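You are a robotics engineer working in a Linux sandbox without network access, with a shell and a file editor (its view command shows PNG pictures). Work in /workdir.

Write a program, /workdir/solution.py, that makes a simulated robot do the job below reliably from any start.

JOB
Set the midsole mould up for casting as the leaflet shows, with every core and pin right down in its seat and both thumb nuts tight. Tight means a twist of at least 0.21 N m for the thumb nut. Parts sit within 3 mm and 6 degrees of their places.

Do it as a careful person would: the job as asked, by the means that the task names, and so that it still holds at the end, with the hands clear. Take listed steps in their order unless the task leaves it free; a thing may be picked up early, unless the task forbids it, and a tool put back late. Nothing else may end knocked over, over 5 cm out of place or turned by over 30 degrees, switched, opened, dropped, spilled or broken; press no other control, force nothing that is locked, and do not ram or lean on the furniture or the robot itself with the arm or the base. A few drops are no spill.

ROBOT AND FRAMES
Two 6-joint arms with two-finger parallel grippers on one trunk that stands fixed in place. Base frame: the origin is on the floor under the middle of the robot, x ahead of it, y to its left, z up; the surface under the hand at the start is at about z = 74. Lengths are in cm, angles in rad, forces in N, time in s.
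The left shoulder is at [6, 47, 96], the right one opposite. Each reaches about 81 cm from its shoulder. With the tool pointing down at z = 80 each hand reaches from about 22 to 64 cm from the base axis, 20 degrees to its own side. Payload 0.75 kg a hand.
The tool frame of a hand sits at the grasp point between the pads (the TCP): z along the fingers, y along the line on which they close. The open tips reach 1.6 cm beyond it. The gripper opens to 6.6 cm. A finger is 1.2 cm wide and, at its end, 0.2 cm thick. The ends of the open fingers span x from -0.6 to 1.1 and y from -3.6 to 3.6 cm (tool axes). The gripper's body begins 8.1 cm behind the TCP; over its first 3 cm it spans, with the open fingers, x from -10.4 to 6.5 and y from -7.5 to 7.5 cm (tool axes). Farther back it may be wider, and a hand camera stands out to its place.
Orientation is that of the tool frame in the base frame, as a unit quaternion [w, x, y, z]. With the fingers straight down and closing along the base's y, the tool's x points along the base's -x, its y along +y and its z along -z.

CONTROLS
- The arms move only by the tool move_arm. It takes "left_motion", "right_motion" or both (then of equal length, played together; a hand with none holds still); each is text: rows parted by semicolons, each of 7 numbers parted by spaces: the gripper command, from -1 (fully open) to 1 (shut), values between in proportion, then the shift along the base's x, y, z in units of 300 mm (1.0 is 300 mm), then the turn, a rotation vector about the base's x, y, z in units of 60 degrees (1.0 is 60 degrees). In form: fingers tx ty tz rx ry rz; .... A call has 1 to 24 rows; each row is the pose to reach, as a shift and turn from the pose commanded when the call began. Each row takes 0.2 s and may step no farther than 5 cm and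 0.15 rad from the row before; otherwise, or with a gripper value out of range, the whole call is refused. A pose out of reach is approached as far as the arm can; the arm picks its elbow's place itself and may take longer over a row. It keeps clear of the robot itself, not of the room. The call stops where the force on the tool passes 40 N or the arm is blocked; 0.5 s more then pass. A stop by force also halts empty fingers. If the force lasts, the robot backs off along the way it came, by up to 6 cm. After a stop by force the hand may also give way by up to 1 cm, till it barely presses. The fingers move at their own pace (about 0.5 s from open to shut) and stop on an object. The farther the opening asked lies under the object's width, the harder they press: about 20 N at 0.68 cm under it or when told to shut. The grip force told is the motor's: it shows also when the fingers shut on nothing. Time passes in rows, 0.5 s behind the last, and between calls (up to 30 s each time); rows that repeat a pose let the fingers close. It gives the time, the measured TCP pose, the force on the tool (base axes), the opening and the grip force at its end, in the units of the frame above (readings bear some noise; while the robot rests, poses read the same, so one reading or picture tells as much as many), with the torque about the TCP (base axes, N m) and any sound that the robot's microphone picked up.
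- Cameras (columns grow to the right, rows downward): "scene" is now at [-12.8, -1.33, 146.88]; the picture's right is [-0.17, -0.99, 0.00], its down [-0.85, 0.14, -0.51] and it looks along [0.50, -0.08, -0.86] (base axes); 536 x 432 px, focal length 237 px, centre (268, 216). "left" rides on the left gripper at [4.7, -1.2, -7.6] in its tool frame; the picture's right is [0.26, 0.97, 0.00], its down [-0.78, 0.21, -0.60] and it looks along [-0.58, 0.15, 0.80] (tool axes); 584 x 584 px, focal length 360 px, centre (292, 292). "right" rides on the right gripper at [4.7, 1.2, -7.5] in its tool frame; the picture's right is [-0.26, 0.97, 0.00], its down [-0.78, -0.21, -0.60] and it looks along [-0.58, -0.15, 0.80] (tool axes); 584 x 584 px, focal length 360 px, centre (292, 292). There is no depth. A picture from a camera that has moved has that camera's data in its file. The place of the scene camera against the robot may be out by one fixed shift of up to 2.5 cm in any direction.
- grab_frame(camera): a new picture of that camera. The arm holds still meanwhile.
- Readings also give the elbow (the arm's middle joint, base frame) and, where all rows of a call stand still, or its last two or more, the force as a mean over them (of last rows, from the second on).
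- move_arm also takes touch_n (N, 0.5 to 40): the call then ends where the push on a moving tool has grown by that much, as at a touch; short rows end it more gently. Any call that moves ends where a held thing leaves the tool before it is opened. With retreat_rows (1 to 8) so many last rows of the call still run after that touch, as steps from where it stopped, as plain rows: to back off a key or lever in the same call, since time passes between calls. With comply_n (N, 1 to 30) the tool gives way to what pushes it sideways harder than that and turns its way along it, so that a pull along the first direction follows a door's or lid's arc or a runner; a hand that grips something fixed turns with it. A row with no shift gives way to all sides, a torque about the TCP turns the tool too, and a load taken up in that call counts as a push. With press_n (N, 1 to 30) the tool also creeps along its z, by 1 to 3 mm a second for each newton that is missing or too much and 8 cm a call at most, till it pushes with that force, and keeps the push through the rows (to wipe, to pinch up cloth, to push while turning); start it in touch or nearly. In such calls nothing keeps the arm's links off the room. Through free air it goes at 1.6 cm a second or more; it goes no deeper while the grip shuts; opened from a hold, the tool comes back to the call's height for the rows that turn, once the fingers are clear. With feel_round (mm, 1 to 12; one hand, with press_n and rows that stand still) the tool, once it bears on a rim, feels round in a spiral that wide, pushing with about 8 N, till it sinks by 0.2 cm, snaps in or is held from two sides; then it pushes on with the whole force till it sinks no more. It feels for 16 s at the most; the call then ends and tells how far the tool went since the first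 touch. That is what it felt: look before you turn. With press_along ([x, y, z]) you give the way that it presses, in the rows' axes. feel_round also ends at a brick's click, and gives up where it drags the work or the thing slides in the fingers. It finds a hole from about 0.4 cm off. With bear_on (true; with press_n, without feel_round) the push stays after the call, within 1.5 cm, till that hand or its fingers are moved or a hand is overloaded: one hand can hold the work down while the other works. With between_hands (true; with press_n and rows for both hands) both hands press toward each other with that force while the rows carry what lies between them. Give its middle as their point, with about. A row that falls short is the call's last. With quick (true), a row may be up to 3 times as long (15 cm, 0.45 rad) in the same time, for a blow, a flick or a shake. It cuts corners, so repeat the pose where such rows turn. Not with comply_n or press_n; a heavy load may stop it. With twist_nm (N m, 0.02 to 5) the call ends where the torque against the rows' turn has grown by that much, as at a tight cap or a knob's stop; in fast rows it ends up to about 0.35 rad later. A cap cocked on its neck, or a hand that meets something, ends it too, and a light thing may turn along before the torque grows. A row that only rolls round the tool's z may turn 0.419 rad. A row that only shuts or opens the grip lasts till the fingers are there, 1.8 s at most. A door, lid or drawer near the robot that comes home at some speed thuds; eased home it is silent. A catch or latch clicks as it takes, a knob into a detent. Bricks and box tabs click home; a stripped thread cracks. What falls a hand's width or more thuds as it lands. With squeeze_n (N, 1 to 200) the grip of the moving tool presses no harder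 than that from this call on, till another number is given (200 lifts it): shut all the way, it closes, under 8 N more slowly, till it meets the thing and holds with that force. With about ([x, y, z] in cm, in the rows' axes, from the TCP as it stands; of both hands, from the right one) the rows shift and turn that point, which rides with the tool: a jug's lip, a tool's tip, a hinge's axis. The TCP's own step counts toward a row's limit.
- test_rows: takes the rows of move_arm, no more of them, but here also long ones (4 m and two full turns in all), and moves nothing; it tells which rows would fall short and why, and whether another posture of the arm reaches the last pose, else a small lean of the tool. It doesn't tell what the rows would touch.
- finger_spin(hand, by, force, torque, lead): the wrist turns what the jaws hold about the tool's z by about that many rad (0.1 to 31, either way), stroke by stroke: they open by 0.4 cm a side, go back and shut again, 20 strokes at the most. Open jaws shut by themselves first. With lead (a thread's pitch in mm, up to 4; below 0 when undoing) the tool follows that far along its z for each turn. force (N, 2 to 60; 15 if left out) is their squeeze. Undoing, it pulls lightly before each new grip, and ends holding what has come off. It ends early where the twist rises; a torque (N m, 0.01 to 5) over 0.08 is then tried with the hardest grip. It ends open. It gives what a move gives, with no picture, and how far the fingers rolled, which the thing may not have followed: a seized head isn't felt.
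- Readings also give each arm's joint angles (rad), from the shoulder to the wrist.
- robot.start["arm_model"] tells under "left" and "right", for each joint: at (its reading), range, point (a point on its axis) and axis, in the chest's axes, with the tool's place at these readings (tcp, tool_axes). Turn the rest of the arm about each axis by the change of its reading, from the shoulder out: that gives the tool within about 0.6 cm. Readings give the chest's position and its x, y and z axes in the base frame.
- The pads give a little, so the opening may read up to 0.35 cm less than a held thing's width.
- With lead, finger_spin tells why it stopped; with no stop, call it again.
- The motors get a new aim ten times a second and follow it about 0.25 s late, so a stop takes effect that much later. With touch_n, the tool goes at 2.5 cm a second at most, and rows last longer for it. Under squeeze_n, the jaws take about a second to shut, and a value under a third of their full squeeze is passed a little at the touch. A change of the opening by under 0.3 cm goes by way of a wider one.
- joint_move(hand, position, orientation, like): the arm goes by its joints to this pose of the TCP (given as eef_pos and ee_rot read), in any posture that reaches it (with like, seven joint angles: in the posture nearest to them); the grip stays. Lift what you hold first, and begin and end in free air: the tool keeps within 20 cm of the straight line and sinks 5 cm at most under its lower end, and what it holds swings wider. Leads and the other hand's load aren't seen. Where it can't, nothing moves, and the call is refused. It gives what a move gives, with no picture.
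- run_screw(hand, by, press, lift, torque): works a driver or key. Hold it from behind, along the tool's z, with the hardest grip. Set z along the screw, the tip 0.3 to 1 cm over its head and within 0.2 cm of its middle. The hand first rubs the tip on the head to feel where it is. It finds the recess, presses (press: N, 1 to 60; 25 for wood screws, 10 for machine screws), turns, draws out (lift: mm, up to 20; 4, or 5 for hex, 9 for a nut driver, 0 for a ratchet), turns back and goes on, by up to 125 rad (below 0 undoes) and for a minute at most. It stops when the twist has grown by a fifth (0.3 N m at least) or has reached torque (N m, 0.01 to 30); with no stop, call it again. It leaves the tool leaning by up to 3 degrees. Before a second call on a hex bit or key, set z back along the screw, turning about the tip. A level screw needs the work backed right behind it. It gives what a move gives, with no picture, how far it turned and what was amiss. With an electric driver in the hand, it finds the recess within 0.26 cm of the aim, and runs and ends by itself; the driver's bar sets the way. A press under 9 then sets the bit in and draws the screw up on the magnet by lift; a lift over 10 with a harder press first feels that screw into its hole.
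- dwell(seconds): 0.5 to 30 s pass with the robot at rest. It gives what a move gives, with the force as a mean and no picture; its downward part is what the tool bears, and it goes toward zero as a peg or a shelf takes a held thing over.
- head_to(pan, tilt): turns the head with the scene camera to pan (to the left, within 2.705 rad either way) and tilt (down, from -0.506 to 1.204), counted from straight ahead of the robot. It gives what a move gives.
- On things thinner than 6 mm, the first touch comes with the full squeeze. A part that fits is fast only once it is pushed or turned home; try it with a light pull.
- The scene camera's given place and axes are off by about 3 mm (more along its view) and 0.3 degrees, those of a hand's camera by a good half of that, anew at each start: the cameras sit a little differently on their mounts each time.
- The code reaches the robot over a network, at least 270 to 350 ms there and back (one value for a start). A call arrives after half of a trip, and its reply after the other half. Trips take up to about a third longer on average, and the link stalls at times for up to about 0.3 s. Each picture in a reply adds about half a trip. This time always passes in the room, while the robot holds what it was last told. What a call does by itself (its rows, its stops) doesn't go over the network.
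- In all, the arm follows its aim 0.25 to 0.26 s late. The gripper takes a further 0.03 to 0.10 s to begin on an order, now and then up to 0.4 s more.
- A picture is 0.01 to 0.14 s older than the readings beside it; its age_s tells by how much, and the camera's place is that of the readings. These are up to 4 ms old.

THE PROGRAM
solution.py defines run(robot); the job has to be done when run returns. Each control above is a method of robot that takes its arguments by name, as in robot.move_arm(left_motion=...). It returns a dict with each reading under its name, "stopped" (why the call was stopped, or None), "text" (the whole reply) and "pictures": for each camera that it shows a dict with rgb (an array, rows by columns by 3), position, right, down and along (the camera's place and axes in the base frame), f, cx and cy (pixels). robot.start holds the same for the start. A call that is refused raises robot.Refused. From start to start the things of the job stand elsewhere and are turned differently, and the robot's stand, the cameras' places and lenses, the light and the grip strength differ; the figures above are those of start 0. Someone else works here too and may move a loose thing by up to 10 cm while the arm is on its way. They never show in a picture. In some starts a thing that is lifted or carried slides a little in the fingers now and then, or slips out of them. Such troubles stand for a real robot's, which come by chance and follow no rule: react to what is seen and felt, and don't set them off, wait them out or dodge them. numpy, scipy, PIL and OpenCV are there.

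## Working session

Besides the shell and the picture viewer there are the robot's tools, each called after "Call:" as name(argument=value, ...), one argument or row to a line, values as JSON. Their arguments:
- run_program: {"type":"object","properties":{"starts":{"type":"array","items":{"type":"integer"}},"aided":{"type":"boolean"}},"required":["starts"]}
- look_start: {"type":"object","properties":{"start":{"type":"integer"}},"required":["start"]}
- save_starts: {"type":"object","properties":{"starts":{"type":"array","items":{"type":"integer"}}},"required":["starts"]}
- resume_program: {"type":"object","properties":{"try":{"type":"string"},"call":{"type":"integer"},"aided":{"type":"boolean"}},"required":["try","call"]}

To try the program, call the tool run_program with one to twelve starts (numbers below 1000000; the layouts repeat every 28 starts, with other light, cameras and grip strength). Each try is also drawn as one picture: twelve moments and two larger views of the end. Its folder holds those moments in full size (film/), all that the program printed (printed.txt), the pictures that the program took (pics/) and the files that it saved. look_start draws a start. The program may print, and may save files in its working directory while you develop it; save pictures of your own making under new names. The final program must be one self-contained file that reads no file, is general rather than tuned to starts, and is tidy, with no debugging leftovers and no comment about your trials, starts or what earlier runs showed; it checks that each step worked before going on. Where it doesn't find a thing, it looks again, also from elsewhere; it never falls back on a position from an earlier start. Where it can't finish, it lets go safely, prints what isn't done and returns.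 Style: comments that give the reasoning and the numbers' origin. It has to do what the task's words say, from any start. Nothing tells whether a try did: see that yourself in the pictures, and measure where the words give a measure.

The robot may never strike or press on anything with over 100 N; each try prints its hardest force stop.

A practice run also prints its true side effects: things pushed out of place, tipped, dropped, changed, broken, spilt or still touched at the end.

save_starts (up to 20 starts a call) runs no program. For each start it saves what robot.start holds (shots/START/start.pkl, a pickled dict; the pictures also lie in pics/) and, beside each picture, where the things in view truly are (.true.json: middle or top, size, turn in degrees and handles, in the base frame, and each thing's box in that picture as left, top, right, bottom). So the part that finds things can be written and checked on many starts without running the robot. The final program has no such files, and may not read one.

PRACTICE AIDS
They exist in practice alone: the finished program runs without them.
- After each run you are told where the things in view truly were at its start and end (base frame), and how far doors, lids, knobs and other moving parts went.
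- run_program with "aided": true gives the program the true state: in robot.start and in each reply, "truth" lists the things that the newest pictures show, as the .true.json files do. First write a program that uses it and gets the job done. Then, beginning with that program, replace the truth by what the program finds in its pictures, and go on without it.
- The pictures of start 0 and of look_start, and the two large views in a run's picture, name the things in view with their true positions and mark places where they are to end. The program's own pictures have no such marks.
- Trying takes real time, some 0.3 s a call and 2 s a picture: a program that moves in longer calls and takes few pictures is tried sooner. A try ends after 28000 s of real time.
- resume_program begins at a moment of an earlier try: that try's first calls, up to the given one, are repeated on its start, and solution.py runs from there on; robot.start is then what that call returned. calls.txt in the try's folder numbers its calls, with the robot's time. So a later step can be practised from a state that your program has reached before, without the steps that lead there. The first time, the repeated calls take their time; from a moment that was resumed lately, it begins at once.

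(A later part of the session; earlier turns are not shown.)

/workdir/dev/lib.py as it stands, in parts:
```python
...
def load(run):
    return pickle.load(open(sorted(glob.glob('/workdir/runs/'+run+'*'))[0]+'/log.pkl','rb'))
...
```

```bash
cd /workdir; cat > dev/calls.py <<'E'
exec(open('/workdir/dev/lib.py').read())
L=load(sys.argv[1]); a,b=map(int,sys.argv[2:4]); last={}
for n,e in enumerate(L[:b+1]):
    for s in('left','right'):
        if s+'_motion' in e['kw']:
            rows=np.array([r.split() for r in e['kw'][s+'_motion'].split(';')],float); o=e['out']
            q=np.array(o[s+'_joint angles'])[[0,1,3,4,5,6]]; p=np.array(o[s+'_eef_pos'])
            if n>=a: print(n,s[0],len(rows),'cmd',(rows[-1,1:4]*300).round(1),'rot',(rows[-1,4:]*1047).round(0),'got',((p-last[s][0])*10).round(1),'dq',((q-last[s][1])*1000).round(0),'q',q.round(2) if n==a else '','F',o[s+'_ft_force'],[l for l in o['text'].split('\n') if ':' not in l[:22] or 'short' in l][:2])
            last[s]=p,q
E
python3 dev/calls.py 029_start42 164 180 | cut -c1-260; python3 dev/calls.py 029_start41 531 541| cut -c1-260;  python3 dev/calls.py 028_start7 499 509| cut -c1-260
```

```text
165 r 4 cmd [ -4.8   0.7 -12.8] rot [0. 0. 0.] got [ -1.6  -2.3 -10.1] dq [  0.  -6.  47.  -2. -55.   3.] q  F [10.6, 8.5, -2.6] ["right joints allow a turn about the tool's z of: [2.967, -2.967]"]
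166 r 6 cmd [ -2.2  -0.9 -14.9] rot [ 0. -0. -0.] got [-0.6  0.1 -4.7] dq [  0.  -1.  26.   0. -36.   0.] q  F [3.3, 3.3, -1.6] ["right joints allow a turn about the tool's z of: [3.142, -2.967]"]
167 r 16 cmd [ 2.4 -2.2  2.9] rot [-1.  1. -0.] got [-1.5  0.1 -0.5] dq [ 2. -2.  2.  5.  5. -8.] q  F [6.1, 5.7, -2.1] ["right joints allow a turn about the tool's z of: [3.142, -2.967]"]
168 r 16 cmd [-3.   2.3 -2.9] rot [-3. -3.  5.] got [-0.1  0.  -0.6] dq [ 0.  0.  7. -7. -9.  3.] q  F [6.6, 6.6, -2.1] ["right joints allow a turn about the tool's z of: [3.142, -2.967]"]
169 r 18 cmd [2.2 1.6 6.2] rot [-4.  1.  1.] got [2.5 1.4 8.6] dq [  0.  -4. -25.  -2.  25.   4.] q  F [-4.1, -4.3, -0.3] ["right joints allow a turn about the tool's z of: [3.142, -2.967]"]
170 r 21 cmd [ 1.2 -3.   4.7] rot [-1.  1.  0.] got [-1.8  0.1 -4.4] dq [ 2.  7. -2.  2.  5. -4.] q  F [7.5, 6.0, -2.0] ["right joints allow a turn about the tool's z of: [3.142, -2.967]"]
171 r 4 cmd [ 3.2  1.6 14.8] rot [-0. -0.  1.] got [ 1.1 -0.1  7.6] dq [ -2.   2. -34.   0.  49.  -3.] q  F [1.7, 1.4, -3.6] ["right joints allow a turn about the tool's z of: [3.142, -2.967]"]
173 r 4 cmd [ -1.5  -1.6 -12.8] rot [0. 0. 0.] got [ 1.   0.2 -1.6] dq [ -2.  -3.  17.   5. -32.  -6.] q  F [6.5, 7.4, -2.9] ["right joints allow a turn about the tool's z of: [3.142, -2.967]"]
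174 r 3 cmd [-0. -1.  0.] rot [ 0. -0. -0.] got [-0.6 -1.  -1.6] dq [ 0.  0.  7.  0. -3. -1.] q  F [3.6, 3.6, -1.6] ["right joints allow a turn about the tool's z of: [3.142, -2.967]"]
175 r 8 cmd [ -5.2   0.8 -18.8] rot [ 0. -0. -0.] got [-1.9 -0.8 -9.5] dq [  2.  -4.  44.   0. -54.   3.] q  F [4.4, 4.7, 0.0] ["right joints allow a turn about the tool's z of: [3.142, -2.967]"]
176 r 5 cmd [ 3.7 -1.6 -2.6] rot [-2.  2. -0.] got [1.7 0.4 3.4] dq [ -2.   2. -13.   0.   9.  -2.] q  F [-8.7, -7.5, 0.7] ["right joints allow a turn about the tool's z of: [3.142, -2.967]"]
177 r 18 cmd [-0.9 -1.   3.7] rot [ 3. -4. -2.] got [-1.7 -0.6 -3.4] dq [  0.  -2.  13.   7. -11.  -7.] q  F [3.4, 4.2, -1.1] ["right joints allow a turn about the tool's z of: [3.142, -2.967]"]
178 r 16 cmd [-1.9  3.   2.1] rot [-0.  3.  2.] got [1.2 0.2 3.6] dq [  0.   0. -14. -10.  18.  11.] q  F [4.9, 3.8, -0.4] ["right joints allow a turn about the tool's z of: [3.142, -2.967]"]
179 r 19 cmd [2.5 1.8 8.7] rot [-3. -2. -5.] got [1.9 0.9 4.8] dq [  0.   5. -30.  -7.  29.   9.] q  F [-3.5, -4.3, -0.6] ["right joints allow a turn about the tool's z of: [2.967, -2.967]"]
180 r 21 cmd [ 1.3 -3.   3.9] rot [-1.  1. -3.] got [-0.5 -0.2 -2.5] dq [ 2.  4.  0. -4.  2.  5.] q  F [5.9, 6.1, -2.6] ["right joints allow a turn about the tool's z of: [2.967, -2.967]"]
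531 l 23 cmd [ 61.4 163.2 -55.8] rot [  61.  -53. 1094.] got [ 63.8 159.3 -32.5] dq [-190. -276.  651. -306. -571.  957.] q [ 0.51  0.73  1.4  -0.    0.74 -0.1 ] F [2.0, -0.6, 1.9] ["left joints allow a turn about the tool's z of: [2.967, -3.142]"]
533 l 4 cmd [-1.9 -1.8 -5. ] rot [-22.  14.  57.] got [-1.6 -1.1 -5.4] dq [  0.   9.   5.  14. -12.  47.] q  F [1.6, -0.4, 1.4] ["left joints allow a turn about the tool's z of: [2.967, -2.967]"]
535 l 4 cmd [ 4.5 -3.5 13.3] rot [ -1. -23.  52.] got [ 0.   1.1 -0.2] dq [  7.   0.   0. -38.   1.  89.] q  F [-1.6, 1.5, -1.3] ["left joints allow a turn about the tool's z of: [2.967, -2.967]"]
537 l 7 cmd [ -1.3  -0.2 -31.7] rot [-0.  0.  0.] got [  0.5  -2.1 -21.7] dq [  4.  38.  12.  -5. -66.  10.] q  F [-5.1, 2.6, 2.1] ["left joints allow a turn about the tool's z of: [2.967, -2.967]"]
538 l 3 cmd [1.1 2.  0.1] rot [0. 0. 0.] got [ 0.4 -0.1 -0.3] dq [ 0.  2. -2.  0.  0. -3.] q  F [-3.9, 2.5, 1.8] ["left joints allow a turn about the tool's z of: [2.967, -2.967]"]
539 l 3 cmd [0.5 0.7 6.3] rot [0. 0. 0.] got [-1.3  1.5 -0.3] dq [-2.  0. -2.  1. 12. -2.] q  F [-2.1, 1.6, -0.8] ["left joints allow a turn about the tool's z of: [2.967, -2.967]"]
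540 l 3 cmd [ 3.5 -1.7 -3.7] rot [0. 0. 0.] got [ 4.6 -2.2  3.2] dq [  0.   3. -17.   0.   2.  -2.] q  F [-5.9, 3.2, 0.9] ["left joints allow a turn about the tool's z of: [2.967, -2.967]"]
541 l 3 cmd [0. 0. 0.] rot [0. 0. 0.] got [ 0.3 -0.1  0. ] dq [ 0.  0. -2.  0.  0.  0.] q  F [-5.3, 2.5, 1.6] ["left joints allow a turn about the tool's z of: [2.967, -2.967]"]
499 r 10 cmd [-41.1  65.8 -65. ] rot [ 59. -41. 118.] got [-38.9  62.3 -66.6] dq [  91.  222. -182.  -44. -106.   37.] q [ 1.11  1.12  0.83 -0.41  0.56  0.49] F [-3.2, -8.6, 3.1] ["right joints allow a turn about the tool's z of: [2.443, -3.491]"]
501 r 4 cmd [ 1.9  1.1 27.1] rot [ 33. -21.  62.] got [-0.8  0.6  7. ] dq [-11. -35.  60.  47. -68. -86.] q  F [4.6, 10.1, -4.7] ["right joints allow a turn about the tool's z of: [2.618, -3.316]"]
503 r 5 cmd [ -4.6   0.3 -13.2] rot [-20.   8. -87.] got [-2.5  2.6  6.8] dq [  26.    9.  -41. -106.   68.  159.] q  F [-2.5, -6.6, 1.6] ["right joints allow a turn about the tool's z of: [2.443, -3.491]"]
505 r 4 cmd [ 5.2  0.3 14.7] rot [24. -3. 50.] got [ 3.1 -1.8 -4.1] dq [-17.  -2.  18.  58. -37. -87.] q  F [4.9, 10.3, -3.4] ["right joints allow a turn about the tool's z of: [2.618, -3.491]"]
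506 r 7 cmd [ -6.6   1.2 -36. ] rot [0. 0. 0.] got [ -4.4   2.8 -15.9] dq [  9.  23.  19. -61. -57.  75.] q  F [-2.3, -4.0, 2.6] ["right joints allow a turn about the tool's z of: [2.443, -3.491]"]
507 r 3 cmd [ 4.7 -3.7 -2.6] rot [-0. -0. -0.] got [ 4.5 -1.5 -0.2] dq [ -9.   2.   0.   1. -11.  -7.] q  F [-1.9, -3.9, 2.1] ["right joints allow a turn about the tool's z of: [2.443, -3.491]"]
508 r 3 cmd [-5.9  2.4  4.5] rot [0. 0. 0.] got [-4.4  1.1 -2. ] dq [ 9.  0.  4. -5.  2.  9.] q  F [2.7, 4.2, -0.4] ["right joints allow a turn about the tool's z of: [2.443, -3.491]"]
509 r 3 cmd [6.4 0.3 8.6] rot [-0.  0. -0.] got [ 4.2 -1.9  2.7] dq [ -9.   0. -16.  35.  23. -44.] q  F [-2.5, -4.6, 0.4] ["right joints allow a turn about the tool's z of: [2.443, -3.491]"]
```

```bash
cd /workdir; ls; ls src dev; wc -l src/*; ls -d runs/* 2>/dev/null | tail -5; cat dev/build.py; cat dev/ed.py; cat dev/ctx.sh
```

```text
dev
old
pics
runs
shots
solution.py
src
start0
view
dev:
a10.py
a3.py
a4.py
a5.py
a6.py
a7.py
a8.py
a9.py
b1.py
b2.py
b3.py
b4.py
b5.py
b6.py
b7.py
ba.py
ba1.py
ba2.py
ba3.py
base0.py
build.py
c1.py
c2.py
calls.py
col.py
ctx.sh
dbg.py
e1.py
e2.py
e3.py
e4.py
e5.py
ed.py
er1.py
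er2.py
er3.py
err.pkl
g1.py
g2.py
g3.py
g4.py
g5.py
g6.py
g7.py
h1.py
j1.py
j2.py
j3.py
j4.py
j5.py
k1.py
kin.py
lib.py
m1.py
m2.py
m3.py
models.py
mont.py
mould.json
mv.py
o1.py
o2.py
o3.py
o4.py
o5.py
o6.py
p1.py
p2.py
p3.py
p4.py
plate.json
r1.py
r2.py
rec.py
rp.py
s1.py
s2.py
spy.py
st.py
t1.py
t2.py
t3.py
t4.py
t4b.py
t5.py
t6.py
t7.py
trk.py
v1.py
v2.py
x0.py
x1.py
x2.py
x3.py
x4.py
x5.py
x6.py
x7.py
x8.py
y1.py
y2.py
y3.py
z1.py

src:
00_head.py
10_solids.py
20_shapes.py
25_parts.py
30_vision.py
40_arm.py
50_bench.py
60_plan.py
70_hands.py
80_job.py
   111 src/00_head.py
   137 src/10_solids.py
   109 src/20_shapes.py
   123 src/25_parts.py
   315 src/30_vision.py
   341 src/40_arm.py
   335 src/50_bench.py
   319 src/60_plan.py
   308 src/70_hands.py
   347 src/80_job.py
  2445 total
runs/029_start42
runs/029_start43
runs/029_start44
runs/029_start47
runs/029_start49
"""build.py [dbg [RUN N]]: concatenates src/*.py (+ dev extras) into solution.py"""
import glob,sys
src=''.join(open(f).read() for f in sorted(glob.glob('/workdir/src/*.py')))
if sys.argv[1:]:
    src+='\n\n'+open('/workdir/dev/spy.py').read()
    if sys.argv[2:]: src+='\nREPLAY=(%r,%s)\n'%(sys.argv[2],sys.argv[3])
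    for f in sys.argv[1].split(','): src+='\n'+open('/workdir/dev/'+f+'.py').read()
open('/workdir/solution.py','w').write(src)
compile(src,'solution.py','exec'); print(len(src.splitlines()),'lines')
import glob
def sub(prefix,old,new):
    f=glob.glob('/workdir/src/'+prefix+'*.py')[0]; s=open(f).read()
    assert s.count(old)==1,(prefix,s.count(old),old[:80])
    open(f,'w').write(s.replace(old,new))
def block(prefix,first,nxt,new):
    """replace from the line starting with `first` up to (not including) `nxt`"""
    f=glob.glob('/workdir/src/'+prefix+'*.py')[0]; s=open(f).read()
    assert s.count(first)==1,(prefix,s.count(first),first)
    a=s.index(first); b=len(s) if nxt is None else s.index(nxt,a+1)
    open(f,'w').write(s[:a]+new+s[b:])
#!/bin/bash
# ctx.sh RUN before after : context round each setback
grep -v -E "learn|mouth" runs/$1/trace.txt | sed -E 's/ +/ /g' | cut -c1-150 | grep -B$2 -A$3 -E "${4:-SETBACK}"
```

```bash
cd /workdir; cat src/00_head*; cat src/40_arm*
```

```text
"""Sets the midsole mould up for casting, in the order of its leaflet.

Lengths are in cm and angles in rad. A pose is a 4 x 4 matrix; a twist is a shift and a rotation vector.
"""
from contextlib import suppress
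from itertools import product

import cv2
import numpy as np
from scipy.interpolate import CubicSpline
from scipy.spatial import ConvexHull
from scipy.spatial.transform import Rotation


class Setback(Exception):
    """A step didn't go as planned. The job then looks again and tries anew."""


class Lost(Setback):
    """A part is no longer at the place where it was."""

    def __init__(self, place, message):
        super().__init__(message)
        self.place = place


class Missing(Setback):
    """Trying anew wouldn't help."""


# ---------------------------------------------------------------- poses

UP = np.array([0.0, 0.0, 1.0])


def unit(v):
    v = np.asarray(v, float)
    return v / np.maximum(np.linalg.norm(v, axis=-1, keepdims=True), 1e-9)


def rotm(vector):
    return cv2.Rodrigues(np.array(vector, float))[0]


def rotv(matrix):
    return Rotation.from_matrix(matrix).as_rotvec()


def wrap(angle, period=2 * np.pi):
    return (angle + period / 2) % period - period / 2


def pose(place=(0, 0, 0), rotation=np.eye(3)):
    T = np.eye(4)
    T[:3, :3], T[:3, 3] = rotation, place
    return T


def upright(place, yaw=0.0):
    return pose(place, rotm(UP * yaw))


def inv(T):
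    return pose(-T[:3, :3].T @ T[:3, 3], T[:3, :3].T)


def apply(T, points):
    return np.asarray(points, float) @ T[:3, :3].T + T[:3, 3]


def raised(T, height):
    return pose(UP * height) @ T


def twist(x):
    return pose(x[:3], rotm(x[3:]))


def untwist(T):
    return np.r_[T[:3, 3], rotv(T[:3, :3])]


def adjoint(T):
    """Turns a small twist in T's own frame into the same twist in the frame that T is given in."""
    R = T[:3, :3]
    return np.block([[R, np.cross(T[:3, 3], R.T).T], [np.zeros((3, 3)), R]])


def between(A, B, share):
    turn = rotv(B[:3, :3] @ A[:3, :3].T)
    return pose(A[:3, 3] + share * (B[:3, 3] - A[:3, 3]), rotm(share * turn) @ A[:3, :3])


def heading(angle):
    return np.array([np.cos(angle), np.sin(angle), 0.0])


def yaw_of(T):
    return np.arctan2(T[1, 0], T[0, 0])


def lean_of(T):
    return np.arccos(np.clip(T[2, 2], -1, 1))


def apart(A, B):
    return np.linalg.norm(A[:3, 3] - B[:3, 3])


def spread(*deviations):
    return np.diag(np.square(np.array(deviations, float)))


# ---------------------------------------------------------------- the arms

class Chain:
    """An arm's joints: waist, shoulder, elbow, forearm roll, wrist pitch and wrist roll. Their signs are those
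    of the right arm; lengths come from the robot's own arm model."""

    USED = [0, 1, 3, 4, 5, 6]
    AXES = np.eye(3)[[2, 1, 1, 0, 1, 0]]
    TOOL_AXES = rotm((0, np.pi / 2, 0))

    def __init__(self, start, side):
        model = start["arm_model"][side]
        at, points, axes, limits = (np.array(model[key])[self.USED] for key in ("at", "point", "axis", "range"))
        self.shoulder = points[1] + start["chest position"]
        upper, fore, hand = points[2] - points[1], points[4] - points[2], np.array(model["tcp"]) - points[4]
        self.signs = np.sign([axes[0, 2], 1, 1, axes[3] @ fore, 1, axes[5] @ hand])
        self.low, self.high = np.sort(limits * self.signs[:, None], axis=1).T
        self.lengths = np.linalg.norm([upper, fore, hand], axis=1)
        # The upper arm is crooked forward, so this is also the elbow's reading when the arm is straight.
        self.crook = np.arctan2(np.cross(UP, upper) @ axes[1], upper[2]) - at[1]
        up, forward = self.lengths[0] * np.cos(self.crook), self.lengths[0] * np.sin(self.crook)
        self.links = np.array([(0, 0, 0), (forward, 0, up), (self.lengths[1], 0, 0), (0, 0, 0),
                               (self.lengths[2], 0, 0), (0, 0, 0)])

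    def walk(self, q):
        """The tool's pose, and each joint's place and axis."""
        R, place, places, axes = np.eye(3), self.shoulder, [], []
        for axis, link, angle in zip(self.AXES, self.links, q - [0, 0, np.pi / 2, 0, 0, 0]):
            places.append(place)
            axes.append(R @ axis)
            R = R @ rotm(axis * angle)
            place = place + R @ link
        return pose(place, R @ self.TOOL_AXES), np.array(places), np.array(axes)

    def forward(self, q):
        return self.walk(q)[0]

    def inverse(self, T):
        """The joints for one pose or many, with the elbow up and the wrist bent down; NaN beyond the arm's length."""
        upper, fore, hand = self.lengths
        x, y, z = np.moveaxis(T[..., :3, 3] - hand * T[..., :3, 2] - self.shoulder, -1, 0)
        cos_bend = (x * x + y * y + z * z - upper ** 2 - fore ** 2) / (2 * upper * fore)
        bend, waist = np.arccos(np.where(np.abs(cos_bend) <= 1, cos_bend, np.nan)), np.arctan2(y, x)
        lean = np.arctan2(np.hypot(x, y), z) - np.arctan2(fore * np.sin(bend), upper + fore * cos_bend)
        c, s, level, down = np.cos(waist), np.sin(waist), np.sin(lean + bend), -np.cos(lean + bend)
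        forearm = np.stack([c * level, s * level, -down, -s, c, 0 * c, c * down, s * down, level], -1)
        W = forearm.reshape(c.shape + (3, 3)) @ T[..., :3, :3] @ self.TOOL_AXES.T
        return np.stack([waist, lean - self.crook, bend + self.crook, np.arctan2(W[..., 1, 0], -W[..., 2, 0]),
                         np.arccos(np.clip(W[..., 0, 0], -1, 1)), np.arctan2(W[..., 0, 1], W[..., 0, 2])], -1)


class Arm:
    """One arm with its camera. Its joints read up to 3 degrees wrong, so it learns from pictures of the mould where
    its hand really is. All poses that it takes and gives are real ones."""

    # Friction lets each joint trail its command by SLACK in the direction it last moved; weight pulls it down by SAG.
    SLACK = np.array([3.0, 16.0, 7.0, 5.0, 5.0, 6.0]) / 1000
    SAG = np.array([0.0, 15.0, 5.0, 0.0, -10.0, 0.0]) / 1000
    # The wrist's small motors yield about seven times as far to a torque as the large ones.
    SOFTNESS = np.array([1.0, 1.0, 1.0, 7.0, 7.0, 7.0])
    # With the plate in the hand, the shoulder stalls where outreach() passes 134. It then only holds or sinks.
    LIFTING_REACH = 130.0
    FULL_WIDTH = 6.6

    def __init__(self, robot, side):
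        self.robot, self.side, self.chain = robot, side, Chain(robot.start, side)
        self.reading = robot.start
        self.opening = self.FULL_WIDTH
        self.trail = np.zeros(6)            # where each joint is in its slack, from -1 to 1
        self.excess = np.zeros(6)           # how far the command lies beyond that, when the hand bears on something
        self.q = self.read_joints()
        self.given_mount = inv(self.chain.forward(self.q)) @ View(robot.start["pictures"][side]).camera
        self.mount = self.given_mount
        self.mount_cov = spread(0.17, 0.17, 0.17, 0.003, 0.003, 0.003)
        self.body = np.vstack([solid.dots(1.5) for solid in body_solids(np.sign(self.mount[1, 3]))])
        self.errors = self.errors_cov = self.calibrated = None
        self.forget()
        self.mounted = self.parked = False
        self.load = self.load_width = None  # the part in the fingers
        self.gripped = self.held = None     # its pose in the tool's frame: as it was gripped, and as it was last seen

    # ---- where the hand is

    def forget(self):
        """The errors are six joint offsets, a twist of the camera, and a shift of the shoulder against the mould."""
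        self.errors, self.calibrated = np.zeros(15), False
        self.errors_cov = spread(*[0.04] * 6, *[0.2] * 3, *[0.004] * 3, 2.0, 2.0, 0.3)

    def read_joints(self):
        """Joint readings have three decimals; the tool's place is told more finely, so it trims them."""
        q = np.array(self.reading[self.side + "_joint angles"])[Chain.USED] * self.chain.signs
        T, places, axes = self.chain.walk(q)
        slope = np.cross(axes, T[:3, 3] - places).T
        miss = self.reading[self.side + "_eef_pos"] - T[:3, 3]
        return q + slope.T @ np.linalg.solve(slope @ slope.T + 100 * np.eye(3), miss)

    def camera_at(self, q):
        errors = self.errors
        return pose(errors[12:]) @ self.chain.forward(q + errors[:6]) @ self.given_mount @ twist(errors[6:12])

    def tool_at(self, q):
        return self.camera_at(q) @ inv(self.mount)

    def joints_for(self, T):
        errors = self.errors
        read = pose(-errors[12:]) @ T @ (self.mount @ inv(self.given_mount @ twist(errors[6:12])))
        return self.chain.inverse(read) - errors[:6]

    def strain(self, q):
        """How awkward postures are (infinite if they won't do). Near a straight elbow or wrist, small moves of the
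        tool take large ones of the joints and come out coarse."""
        elbow, roll, wrist, spin = np.moveaxis(q, -1, 0)[2:]
        room = np.minimum(q - self.chain.low, self.chain.high - q).min(-1)
        fine = (room > 0.05) & (elbow > 0.56) & (wrist > 0.25)
        strain = (np.maximum(1.0 - elbow, 0) ** 2 + np.maximum(0.6 - wrist, 0) ** 2) / 0.1
        strain += np.maximum(0.15 - room, 0) ** 2 / 0.005
        return np.where(fine, strain + 0.25 * roll ** 2 + 0.08 * spin ** 2, np.inf)

    def outreach(self, q):
        """How far the elbow, the wrist and the tool stand out from the shoulder, added up. With the plate, about
        as much weight hangs on each of the three."""
        (upper, fore, hand), (_, shoulder, elbow, roll, wrist, _) = self.chain.lengths, np.moveaxis(q, -1, 0)
        pitch = shoulder + elbow
        return (3 * upper * np.sin(shoulder + self.chain.crook) + 2 * fore * np.sin(pitch) +
                hand * (np.sin(pitch) * np.cos(wrist) + np.cos(pitch) * np.sin(wrist) * np.cos(roll)))

    @property
    def overloaded(self):
        return self.load is not None and self.load.kind is PLATE and self.outreach(self.q) > self.LIFTING_REACH + 2

    def lowered(self, T):
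        """T, or as far under it as it takes to get there without raising a shoulder that is overloaded."""
        while self.overloaded and self.joints_for(T)[1] < self.q[1] - 0.003:
            T = raised(T, -0.05)
        return T

    def give(self, point):
        """How a point on the hand gives way for each cm that it is pushed up: mostly outward, by about half."""
        _, places, axes = self.chain.walk(self.q)
        slope = np.cross(axes, apply(self.chain.forward(self.q), point) - places)
        motion = (self.SOFTNESS * slope[:, 2]) @ slope
        return motion / motion[2]

    @property
    def tool(self):
        return self.tool_at(self.q)

    @property
    def width(self):
        return self.reading[self.side + "_width"]

    @property
    def force(self):
        return np.array(self.reading[self.side + "_ft_force"])

    @property
    def torque(self):
        return np.array(self.reading[self.side + "_ft_torque"])

    def bearing(self, point):
        return np.arctan2(point[1] - self.chain.shoulder[1], point[0] - self.chain.shoulder[0])

    def camera_slope(self, q):
        """How the errors move the camera, as twists in its own frame."""
        camera = self.camera_at(q)
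        _, places, axes = self.chain.walk(q + self.errors[:6])
        back = camera[:3, :3].T
        joints = np.vstack([back @ np.cross(axes, camera[:3, 3] - places - self.errors[12:]).T, back @ axes.T])
        return np.hstack([joints, np.eye(6), np.vstack([back, np.zeros((3, 3))])])

    # What the joint offsets leave unexplained: about 0.7 mm and 0.1 degrees.
    REST = spread(0.07, 0.07, 0.07, 0.002, 0.002, 0.002)

    def doubt(self, view, T):
        """The covariance that a thing at T seems to have in a view, because the hand's pose is unsure."""
        slope, A = self.camera_slope(view.q), adjoint(inv(T) @ view.camera)
        return A @ (slope @ self.errors_cov @ slope.T + self.REST) @ A.T

    def learn(self, view, fit, real, real_cov=np.zeros((6, 6))):
        """A Kalman step: a thing that is really at one pose showed at another. Moves the view and the fit along."""
        in_camera = inv(view.camera) @ fit.T
        A = adjoint(inv(in_camera))
        noise = np.linalg.inv(A.T @ fit.info @ A + 1e-2 * np.eye(6)) + self.REST
        noise += adjoint(in_camera) @ real_cov @ adjoint(in_camera).T
        before = self.errors
        for _ in range(3):
            slope = self.camera_slope(view.q)
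            miss = untwist(inv(self.camera_at(view.q)) @ real @ inv(in_camera))
            gain = self.errors_cov @ slope.T @ np.linalg.inv(slope @ self.errors_cov @ slope.T + noise)
            self.errors = before + gain @ (miss + slope @ (self.errors - before))
        self.errors_cov = (np.eye(15) - gain @ slope) @ self.errors_cov
        view.camera = self.camera_at(view.q)
        fit.T = view.camera @ in_camera

    def look(self):
        """A picture from the hand. Its camera data tell the joints' present readings."""
        view = View(self.robot.grab_frame(camera=self.side)["pictures"][self.side])
        _, places, axes = self.chain.walk(self.q)
        read = self.chain.forward(self.q) @ self.given_mount
        slope = np.vstack([np.cross(axes, read[:3, 3] - places).T, 20 * axes.T])
        miss = np.r_[view.camera[:3, 3] - read[:3, 3], 20 * rotv(view.camera[:3, :3] @ read[:3, :3].T)]
        self.note(self.q + np.linalg.solve(slope.T @ slope + np.eye(6), slope.T @ miss), np.zeros(6))
        view.q, view.camera = self.q, self.camera_at(self.q)
        view.hand = view.depth = view.depth_of([solid.at(self.tool) for solid in finger_solids(self.width)])
        return view

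    def measure_mount(self, view):
        """Finds the open fingers in a picture, and so the camera's place on the hand."""
        hand, table = view.hand, finger_edges(self.width)
        view.depth = np.full_like(hand, 1e3)
        expected = view.camera @ inv(self.mount)
        A = adjoint(self.mount)
        fit = view.fit(lambda eye: table, expected, A @ self.mount_cov @ A.T, rounds=((24, 3.0),) + View.WIDE)
        view.depth = hand
        if fit.share > 0.6:
            self.mount, self.mounted = inv(fit.T) @ view.camera, True

    # ---- moving

    def note(self, q, commanded):
        """Keeps track of the slack, from how far the joints were told to move and how far they did."""
        moved = q - self.q
        trail = np.clip(self.trail + (commanded - moved) / self.SLACK, -1, 1)
        self.trail = np.where((np.abs(moved) > 0.006) & (moved * commanded > 0), np.sign(moved), trail)
        self.q = q

    def command(self):
        """The joints that the arm is being told to hold, as near as they can be known."""
        return self.q - self.SAG + self.trail * self.SLACK

    def send(self, changes, hold=1, bear=False, **options):
        """Changes the commanded joints by each of these amounts in turn, and holds the last for some rows. With bear,
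        the hand is expected to be held back; the next move then first takes back what the joints didn't follow."""
        start = self.command()
        poses = [self.chain.forward(start + self.excess)]
        for change in list(changes) + [changes[-1]] * hold:
            previous, goal = poses[-1], self.chain.forward(start + change)
            step = untwist(inv(previous) @ goal)
            count = int(max(np.linalg.norm(step[:3]) / 4.8, np.linalg.norm(step[3:]) / 0.145)) + 1
            poses += [between(previous, goal, (k + 1) / count) for k in range(count)]
        for k in range(1, len(poses), 24):
            origin = poses[k - 1]
            rows = [np.r_[1 - 2 * self.opening / self.FULL_WIDTH, (T[:3, 3] - origin[:3, 3]) / 30,
                          rotv(T[:3, :3] @ origin[:3, :3].T) / (np.pi / 3)] for T in poses[k:k + 24]]
            text = "; ".join(" ".join(f"{value:.6f}" for value in row) for row in rows)
            self.reading = self.robot.move_arm(**{self.side + "_motion": text}, **options)
            if self.reading["stopped"]:
                break
        self.note(self.read_joints(), changes[-1])
        self.excess = start + changes[-1] - self.command() if bear else np.zeros(6)
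        if self.reading["stopped"]:
            # After a stop the robot takes the measured pose for its command.
            self.trail, self.excess = np.clip(self.SAG / self.SLACK, -1, 1), np.zeros(6)
            if "twist_nm" not in options:
                raise Setback(self.reading["stopped"])

    def follow(self, path, hold=1, **options):
        """Goes through a list of joint values. Each joint's command leads by its slack, so that it starts on time."""
        path = np.vstack([self.q, path])
        if np.isnan(path).any():
            raise Setback("the way leads out of reach")
        trails = [self.trail]
        for lead in np.clip(np.diff(path, axis=0) / 0.002, -1, 1):
            trails.append(trails[-1] + np.abs(lead) * (np.sign(lead) - trails[-1]))
        commands = path + np.array(trails) * self.SLACK
        self.send(commands[1:] - commands[0], hold, **options)
        if not self.reading["stopped"]:
            trail = np.where(np.ptp(path, axis=0) > 0.006, trails[-1], self.trail)
            self.excess += (self.trail - trail) * self.SLACK * options.get("bear", False)
            self.trail = trail

    def shift(self, point, *goals, step=0.5, **options):
        """Takes a point that rides with the tool straight to each goal in turn. The robot follows small turns only
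        to about half a degree, so these rows don't turn; they are found by playing the joints' slack through."""
        start, q = self.command(), self.q
        origin, here = self.chain.forward(start), apply(self.tool, point)
        if not options.get("bear"):
            goals = [apply(self.lowered(pose(goal - here) @ self.tool), point) for goal in goals]
        marks = np.vstack([np.linspace(a, b, min(int(np.linalg.norm(b - a) / step) + 1, 9) + 1)[1:]
                           for a, b in zip([here, *goals], goals)])
        offset, aim, changes = np.zeros(3), start, []
        for mark in marks:
            reached = q
            for _ in range(25):
                miss = mark - apply(self.tool_at(reached), point)
                further = self.chain.inverse(pose(offset + 0.8 * miss) @ origin)
                if np.linalg.norm(miss) < 0.01 or np.isnan(further).any():
                    break
                offset, aim = offset + 0.8 * miss, further
                reached = np.clip(q, aim + self.SAG - self.SLACK, aim + self.SAG + self.SLACK)
            q = reached
            changes.append(aim - start)
        self.send(changes, 2, **options)

    def settle(self, point, goal, tolerance, tries, leeway=0.15):
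        """Corrects until the point is over the goal. The shoulder's friction allows less care in height."""
        for _ in range(tries):
            miss = goal - apply(self.tool, point)
            if np.linalg.norm(miss[:2]) < tolerance and (abs(miss[2]) < leeway or self.overloaded):
                break
            self.shift(point, goal - UP * np.clip(miss[2], -leeway / 2, leeway / 2))

    def line(self, start, end, step):
        """The joint values along a straight way."""
        x = untwist(inv(start) @ end)
        count = int(max(np.linalg.norm(x[:3]) / step, np.linalg.norm(x[3:]) / (0.04 * step))) + 1
        return self.joints_for(np.array([between(start, end, (k + 1) / count) for k in range(count)]))

    def arc(self, start, end, step):
        """The joint values along a way on which all joints turn evenly, with the hand kept from dipping."""
        ends = self.joints_for(np.array([start, end]))
        if np.isnan(ends).any():
            return ends
        poses = [self.tool_at(q) for q in np.linspace(*ends, 9)]
        moves = np.array([untwist(inv(A) @ B) for A, B in zip(poses, poses[1:])])
        count = int(8 * max(np.linalg.norm(moves[:, :3], axis=1).max() / step,
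                            np.linalg.norm(moves[:, 3:], axis=1).max() / (0.04 * step))) + 1
        # The first and last rows are shorter, so that what is carried isn't jerked.
        shares = np.r_[0.4, np.arange(1, count), count - 0.4, count] / count
        path = ends[0] + shares[:, None] * (ends[1] - ends[0])
        poses = np.array([self.tool_at(q) for q in path])
        poses[:, 2, 3] = start[2, 3] + shares * (end[2, 3] - start[2, 3])
        level = self.joints_for(poses)
        return np.where(np.isfinite(self.strain(level))[:, None], level, path)

    def slide(self, T, step=1.0):
        self.follow(self.line(self.tool, self.lowered(T), step), 2)

    def grip(self, opening):
        self.opening = opening
        self.send([np.zeros(6)], 2)

    @property
    def slipped(self):
        return self.load is not None and self.width < self.load_width - 0.5

    def check_load(self):
        if self.slipped:
            raise Setback(f"the {self.load.kind.name} has slipped out")
```

```bash
cd /workdir; cat src/70_hands*
```

```text
# ---------------------------------------------------------------- handling

class Hands:
    """What the two hands can do at the bench. One works at a time; the other waits by its shoulder."""

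    def __init__(self, robot):
        self.robot, self.bench = robot, Bench()
        self.arms = [Arm(robot, "right"), Arm(robot, "left")]
        self.landmark = mould_edges         # the plate's edges take over once it is on
        self.seen = np.eye(4)               # how the mould was off its known pose in the last picture

    # ---- getting about

    def go(self, T):
        arm, path = self.arm, plan_way(self.bench, self.arm, T)
        arm.parked = False
        arm.follow(path, 2)
        arm.check_load()
        if np.abs(arm.q - path[-1]).max() > 0.15:
            raise Setback(f"the {arm.side} arm didn't get where it was sent")

    def park(self, arm):
        """Beside the bench, the hand hides nothing from the head and is out of the other's way."""
        if not arm.parked:
            shoulder = arm.chain.shoulder
            T = pose(shoulder + (21, -3 * np.sign(shoulder[1]), 3), tool_axes(0))
            arm.follow(arm.arc(arm.tool, T, 3.5) if self.bench.rack is None else plan_way(self.bench, arm, T), 2)
            arm.parked = True

    def use(self, arm):
        for other in self.arms:
            if other is not arm:
                self.park(other)
        self.arm = arm
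        if not arm.calibrated:
            self.calibrate()

    def views_of(self, point, distance, ways):
        """Pictures of a point, one for each slant and side that a hand can get to, by the hand that does so best."""
        for slant, side in ways:
            choices = [(*viewpoint(self.bench, arm, point, distance, slant, side), arm) for arm in self.arms]
            _, T, arm = min(choices, key=lambda choice: choice[0] + 1.5 * (choice[2] is not self.arm))
            if T is not None and not arm.calibrated:
                self.use(arm)
                yield from self.views_of(point, distance, [(slant, side)])
            elif T is not None:
                self.use(arm)
                arm.opening = arm.FULL_WIDTH
                try:
                    self.go(T)
                except Setback:
                    continue
                yield self.sight()

    # ---- seeing

    def overview(self, pan=-0.15, tilt=0.8):
        for arm in self.arms:
            self.park(arm)
        self.robot.head_to(pan=pan, tilt=tilt)
        return View(self.robot.grab_frame(camera="scene")["pictures"]["scene"])

    def calibrate(self):
        """Three pictures of the mould, in unlike postures, tell the joints' errors."""
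        arm, bench = self.arm, self.bench
        inward, good = -np.sign(arm.chain.shoulder[1]), 0
        arm.opening = arm.FULL_WIDTH
        for distance, slant, side in ((26, 0.7, 0.0), (18, 0.9, 0.6), (18, 1.1, -0.6), (22, 0.5, -0.3), (22, 1.0, 0.3)):
            # The plate's handle may hide the mould's middle.
            aims = (viewpoint(bench, arm, apply(bench.mould, (x, 0, 0)), distance, slant, side * inward) for x in (0, 6, -6))
            T = next((T for _, T in aims if T is not None), None)
            if T is None:
                continue
            self.go(T)
            view = arm.look()
            if not arm.mounted:
                arm.measure_mount(view)
            view.blocked_by(self.clutter())
            # From the head, the mould's two ends are hard to tell apart.
            unsure = not good and not any(other.calibrated for other in self.arms)
            poses = [bench.mould, bench.mould @ upright((0, 0, 0), np.pi)][:1 + unsure]
            fit, T = max(((view.find(self.landmark, T, arm.doubt(view, T), 0.03 if good else 0.14), T) for T in poses),
                         key=lambda pair: pair[0].count)
            if fit.share > 0.55 and fit.count > 60:
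                bench.mould, good = T, good + 1
                arm.learn(view, fit, T)
            if good >= 3 and arm.mounted:
                arm.calibrated = True
                return
        raise Setback(f"the {arm.side} camera can't make out the mould")

    def clutter(self):
        """The parts that may hide the edges of the mould and the rack."""
        covered = self.landmark is not mould_edges
        return [hull for part in self.bench.parts if not (part.kind is PLATE and covered) for hull in part.hulls]

    def anchor(self, view, shape, T, loose=np.zeros((6, 6))):
        """Finds a thing that is bolted down in a picture, and learns from it where the hand is."""
        cov = self.arm.doubt(view, T) + loose
        fit = view.fit(shape, T, cov)
        if fit.in_sight > 45 and fit.share < 0.7:
            # Farther off, a long edge may lock onto its neighbour, so such a fit has to be clearly better.
            wide = view.find(shape, T, 4 * cov, 0.06)
            fit = wide if wide.share > max(fit.share + 0.15, 0.62) else fit
        if fit.share < 0.55 or fit.count < 25:
            return None
        self.arm.learn(view, fit, T, loose)
        return fit.T

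    def sight(self):
        """A picture from the hand, with its pose trued by the mould or the rack, and the part in the fingers found."""
        arm, bench = self.arm, self.bench
        view = arm.look()
        if arm.load is not None:
            arm.load.T = arm.tool @ arm.held
        view.blocked_by(self.clutter())
        T = self.anchor(view, self.landmark, bench.mould)
        self.seen = np.eye(4) if T is None else T @ inv(bench.mould)
        if T is None and apart(view.camera, bench.rack) < 35 and bench.rack_known:
            T = self.anchor(view, rack_edges, bench.rack, spread(0.15, 0.15, 0.03, 0.001, 0.001, 0.003))
            if T is not None:
                bench.move_rack(levelled(T, bench.rack[2, 3]))
        if arm.load is not None:
            self.see_load(view)
        return view

    def see_rack(self):
        bench = self.bench
        for view in self.views_of(bench.rack[:3, 3], 22, [(0.8, 0.0), (0.6, 0.6), (1.0, -0.6)]):
            view.blocked_by([])
            loose = spread(1, 1, 0.03, 0.001, 0.001, 0.03)
            fit = view.find(rack_edges, bench.rack, self.arm.doubt(view, bench.rack) + loose, 0.1)
            if fit.share > 0.55 and fit.count > 40:
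                self.arm.learn(view, fit, bench.rack, loose)
                bench.move_rack(levelled(fit.T, bench.rack[2, 3]))
                bench.rack_known = True
                bench.notice(view)
                return
        raise Setback("the rack can't be made out")

    def see_load(self, view):
        arm, kind = self.arm, self.arm.load.kind
        view.blocked_by([solid for solid in self.bench.solids(arm.load, MOULD_PIECES) if solid.radius > 5])
        tool = view.camera @ inv(arm.mount)
        fit, slid = view.in_fingers(kind, tool, arm.gripped)
        if fit.share < 0.35:
            raise Setback(f"the {kind.name} doesn't show in the fingers")
        arm.held, arm.load.T = inv(tool) @ fit.T, fit.T
        if slid:
            arm.gripped = arm.held

    # ---- taking and leaving

    def make_sure(self, view, part, fitted):
        """Goes on only if a loose part has been fitted where it was, and its colour shows there too. Bare steel is
        easily overlooked, so such a part is kept in mind for another look."""
        if not fitted and part.kind is GUIDE:
            part.doubt()
        elif not fitted:
            self.bench.parts.remove(part)
        self.bench.notice(view)
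        if not fitted or part not in self.bench.parts:
            raise Lost(part.middle, f"the {part.kind.name} isn't where it was")

    def take(self, move):
        self.use(move.arm)
        arm, bench, part, kind = self.arm, self.bench, move.part, move.part.kind
        part.T = part.T @ move.take_turn
        planned = part.T
        rise = apply(part.T, kind.body.points)[:, 2].max() + 1.5 - apply(part.T @ move.grip, TIP)[2]
        arm.opening = move.take_opening
        self.go(raised(part.T @ move.grip, rise))
        for _ in range(3):
            view = self.sight()
            self.make_sure(view, part, bench.measure(view, part, arm.doubt(view, part.T), 0.8 if part.racked else 1.2))
            aim = part.T @ move.grip
            if apart(part.T, planned) > 1.0 or clearance(aim, hand_dots(arm, arm.opening), bench.solids(part), move.level) < 0:
                part.yaw_doubt = 0.3
                raise Setback(f"the {kind.name} calls for another grip")
            miss = untwist(inv(raised(aim, rise)) @ arm.tool)
            if np.linalg.norm(miss[:3]) < 1.0 and np.linalg.norm(miss[3:]) < 0.04:
                break
            arm.slide(raised(aim, rise))
        tip = apply(aim, TIP)
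        arm.shift(TIP, tip + UP * (rise - 0.4), tip)
        arm.settle(TIP, tip, 0.1, 3)
        there = np.linalg.norm(apply(arm.tool, TIP) - tip) < 0.45
        if there:
            arm.grip(0)
        # The pads give by about 0.15; the nut's flats and corners differ by 0.2.
        if not there or not -0.45 < arm.width - move.width < 0.2:
            part.missed.append(aim)
            part.doubt()
            self.let_go(part, move.take_opening)
            raise Setback(f"the fingers didn't close on the {kind.name}")
        held = inv(arm.tool) @ part.T
        held[1, 3] -= (apply(held, kind.body.middle) - apply(inv(move.grip), kind.body.middle))[1]
        arm.load, arm.held, arm.gripped, arm.load_width = part, held, held, arm.width
        lift = max(2.0, bench.level_under(part.middle, part) + 1.5 - apply(part.T, kind.dots)[:, 2].min())
        part.loose = part.racked = False
        if arm.overloaded:
            way = plan_drag(bench, arm, part, part.T, arm.tool)
            if way is None:
                raise Setback("the cover plate lies too far out to be lifted")
            arm.follow(arm.line(arm.tool, pose(way) @ arm.tool, 0.7), 2)
        # The plate's weight bends the arm down by about 1 cm.
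        arm.shift(TIP, apply(arm.tool, TIP) + UP * (lift + (kind is PLATE)))
        arm.check_load()
        self.sight()

    def let_go(self, part=None, opening=None):
        """Opens the fingers and lifts them clear of the part that they were on."""
        arm = self.arm
        if arm.load is not None:
            part, arm.load = arm.load, None
            part.T, part.loose, part.yaw_doubt = arm.tool @ arm.held, True, 0.1
        top = apply(arm.tool, TIP)[2] + 1.0 if part is None else apply(part.T, part.kind.points)[:, 2].max()
        arm.grip(opening or arm.opening or min(arm.width + SPARE, arm.FULL_WIDTH))
        arm.shift(TIP, np.r_[apply(arm.tool, TIP)[:2], max(top + 1.8, apply(arm.tool, TIP)[2])])

    def hover(self, goal, offset):
        """Turns the part in the hand true, at an offset from its goal. Gives the goal as the last picture shows it."""
        arm = self.arm
        for _ in range(4):
            self.sight()
            target = self.seen @ goal
            turn = rotv(target[:3, :3].T @ arm.load.T[:3, :3])
            if not arm.load.kind.period:
                target = target @ upright((0, 0, 0), turn[2])
                turn[2] = 0
            if np.linalg.norm(turn) < (0.012 if arm.load.kind is PLATE else 0.025):
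                break
            arm.slide(pose(offset) @ target @ inv(arm.held))
        return target

    def lay(self, goal, opening=None):
        arm, part = self.arm, self.arm.load
        self.go(raised(goal, 1.8) @ inv(arm.held))
        self.hover(goal, 1.8 * UP)
        arm.shift(arm.held[:3, 3], goal[:3, 3] - 0.35 * UP, step=0.25, bear=True)
        self.let_go(part, opening)
        part.T = pose((*part.T[:2, 3], goal[2, 3]), goal[:3, :3])

    def sink(self, target, depth):
        """Feels the part in the hand down into a seat so deep, and tells whether it got there. The joints push with
        about 1 N for each mm that the command lies too deep, and 8 N upset a part in the fingers, so it goes by
        short steps. Where it is held up, it circles more and more widely."""
        arm, foot = self.arm, self.arm.held[:3, 3]
        left, stalls = depth, 0
        goals = [target + UP * depth, target + UP * (depth - 0.1) - 0.15 * arm.give(foot)]
        while stalls < 5:
            arm.shift(foot, *goals, step=0.2, bear=True)
            before, left = left, apply(arm.tool, foot)[2] - target[2]
            if left < 0.1 or (left < min(0.3, depth / 2) and stalls):
                return True
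            stalls = 0 if left < before - 0.12 else stalls + 1
            left = min(left, before)
            goals = [target + UP * (left - 0.25) - 0.2 * arm.give(foot)]
            if stalls:
                middle = target + UP * left - 0.3 * arm.give(foot)
                goals = [middle + 0.07 * stalls * heading(angle) for angle in 2 * stalls + np.arange(0, 7, 0.6)] + [middle]
        return False

    def insert(self, goal, depth):
        """Lowers the part in the hand into a seat so deep. If it doesn't go in, it is lifted and looked at again."""
        arm, kind = self.arm, self.arm.load.kind
        # An overloaded arm can mend a miss only outward, so the plate comes in a little short.
        short = 0.5 * (kind is PLATE) * heading(arm.bearing(goal[:3, 3]))
        self.go(pose(UP * (depth + 1.5) - short) @ goal @ inv(arm.held))
        for _ in range(5):
            target = self.hover(goal, UP * (depth + 1.2) - short / 2)[:3, 3]
            foot, above = arm.held[:3, 3], target + UP * (depth + 0.45)
            arm.shift(foot, above)
            arm.settle(foot, above, kind.play / 2, 4, 0.25)
            if self.sink(target, depth):
                return
            arm.shift(foot, target + UP * (depth + 1.0))
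            arm.check_load()
        raise Setback(f"the {kind.name} doesn't go in")

    def rack_up(self):
        """Stands a pin in a free hole of the rack, where it can't roll or topple, if its hold allows that."""
        bench, part = self.bench, self.arm.load
        for kind, place in RACK_PLACES:
            T, depth = bench.rack @ pose(place), -place[2]
            if kind is part.kind and all(apart(T, other.T) > 1.5 for other in bench.parts if other is not part):
                goal, opening = plan_turn(bench, self.arm, T, depth + 1.4)
                if goal is not None:
                    self.insert(goal, depth)
                    self.let_go(part, opening)
                    part.T, part.racked = bench.rack @ pose(place), True
                    return

    def lay_aside(self):
        self.lay(plan_aside(self.bench, self.arm))

    def lift(self):
        self.arm.shift(TIP, apply(self.arm.tool, TIP) + 2.5 * UP)

    def lower(self):
        """Goes down until the part in the hand bears on something."""
        arm, height = self.arm, np.inf
        while apply(arm.tool, TIP)[2] < height - 0.15:
            height = apply(arm.tool, TIP)[2]
            arm.shift(TIP, apply(arm.tool, TIP) - 0.6 * UP, bear=True)
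```

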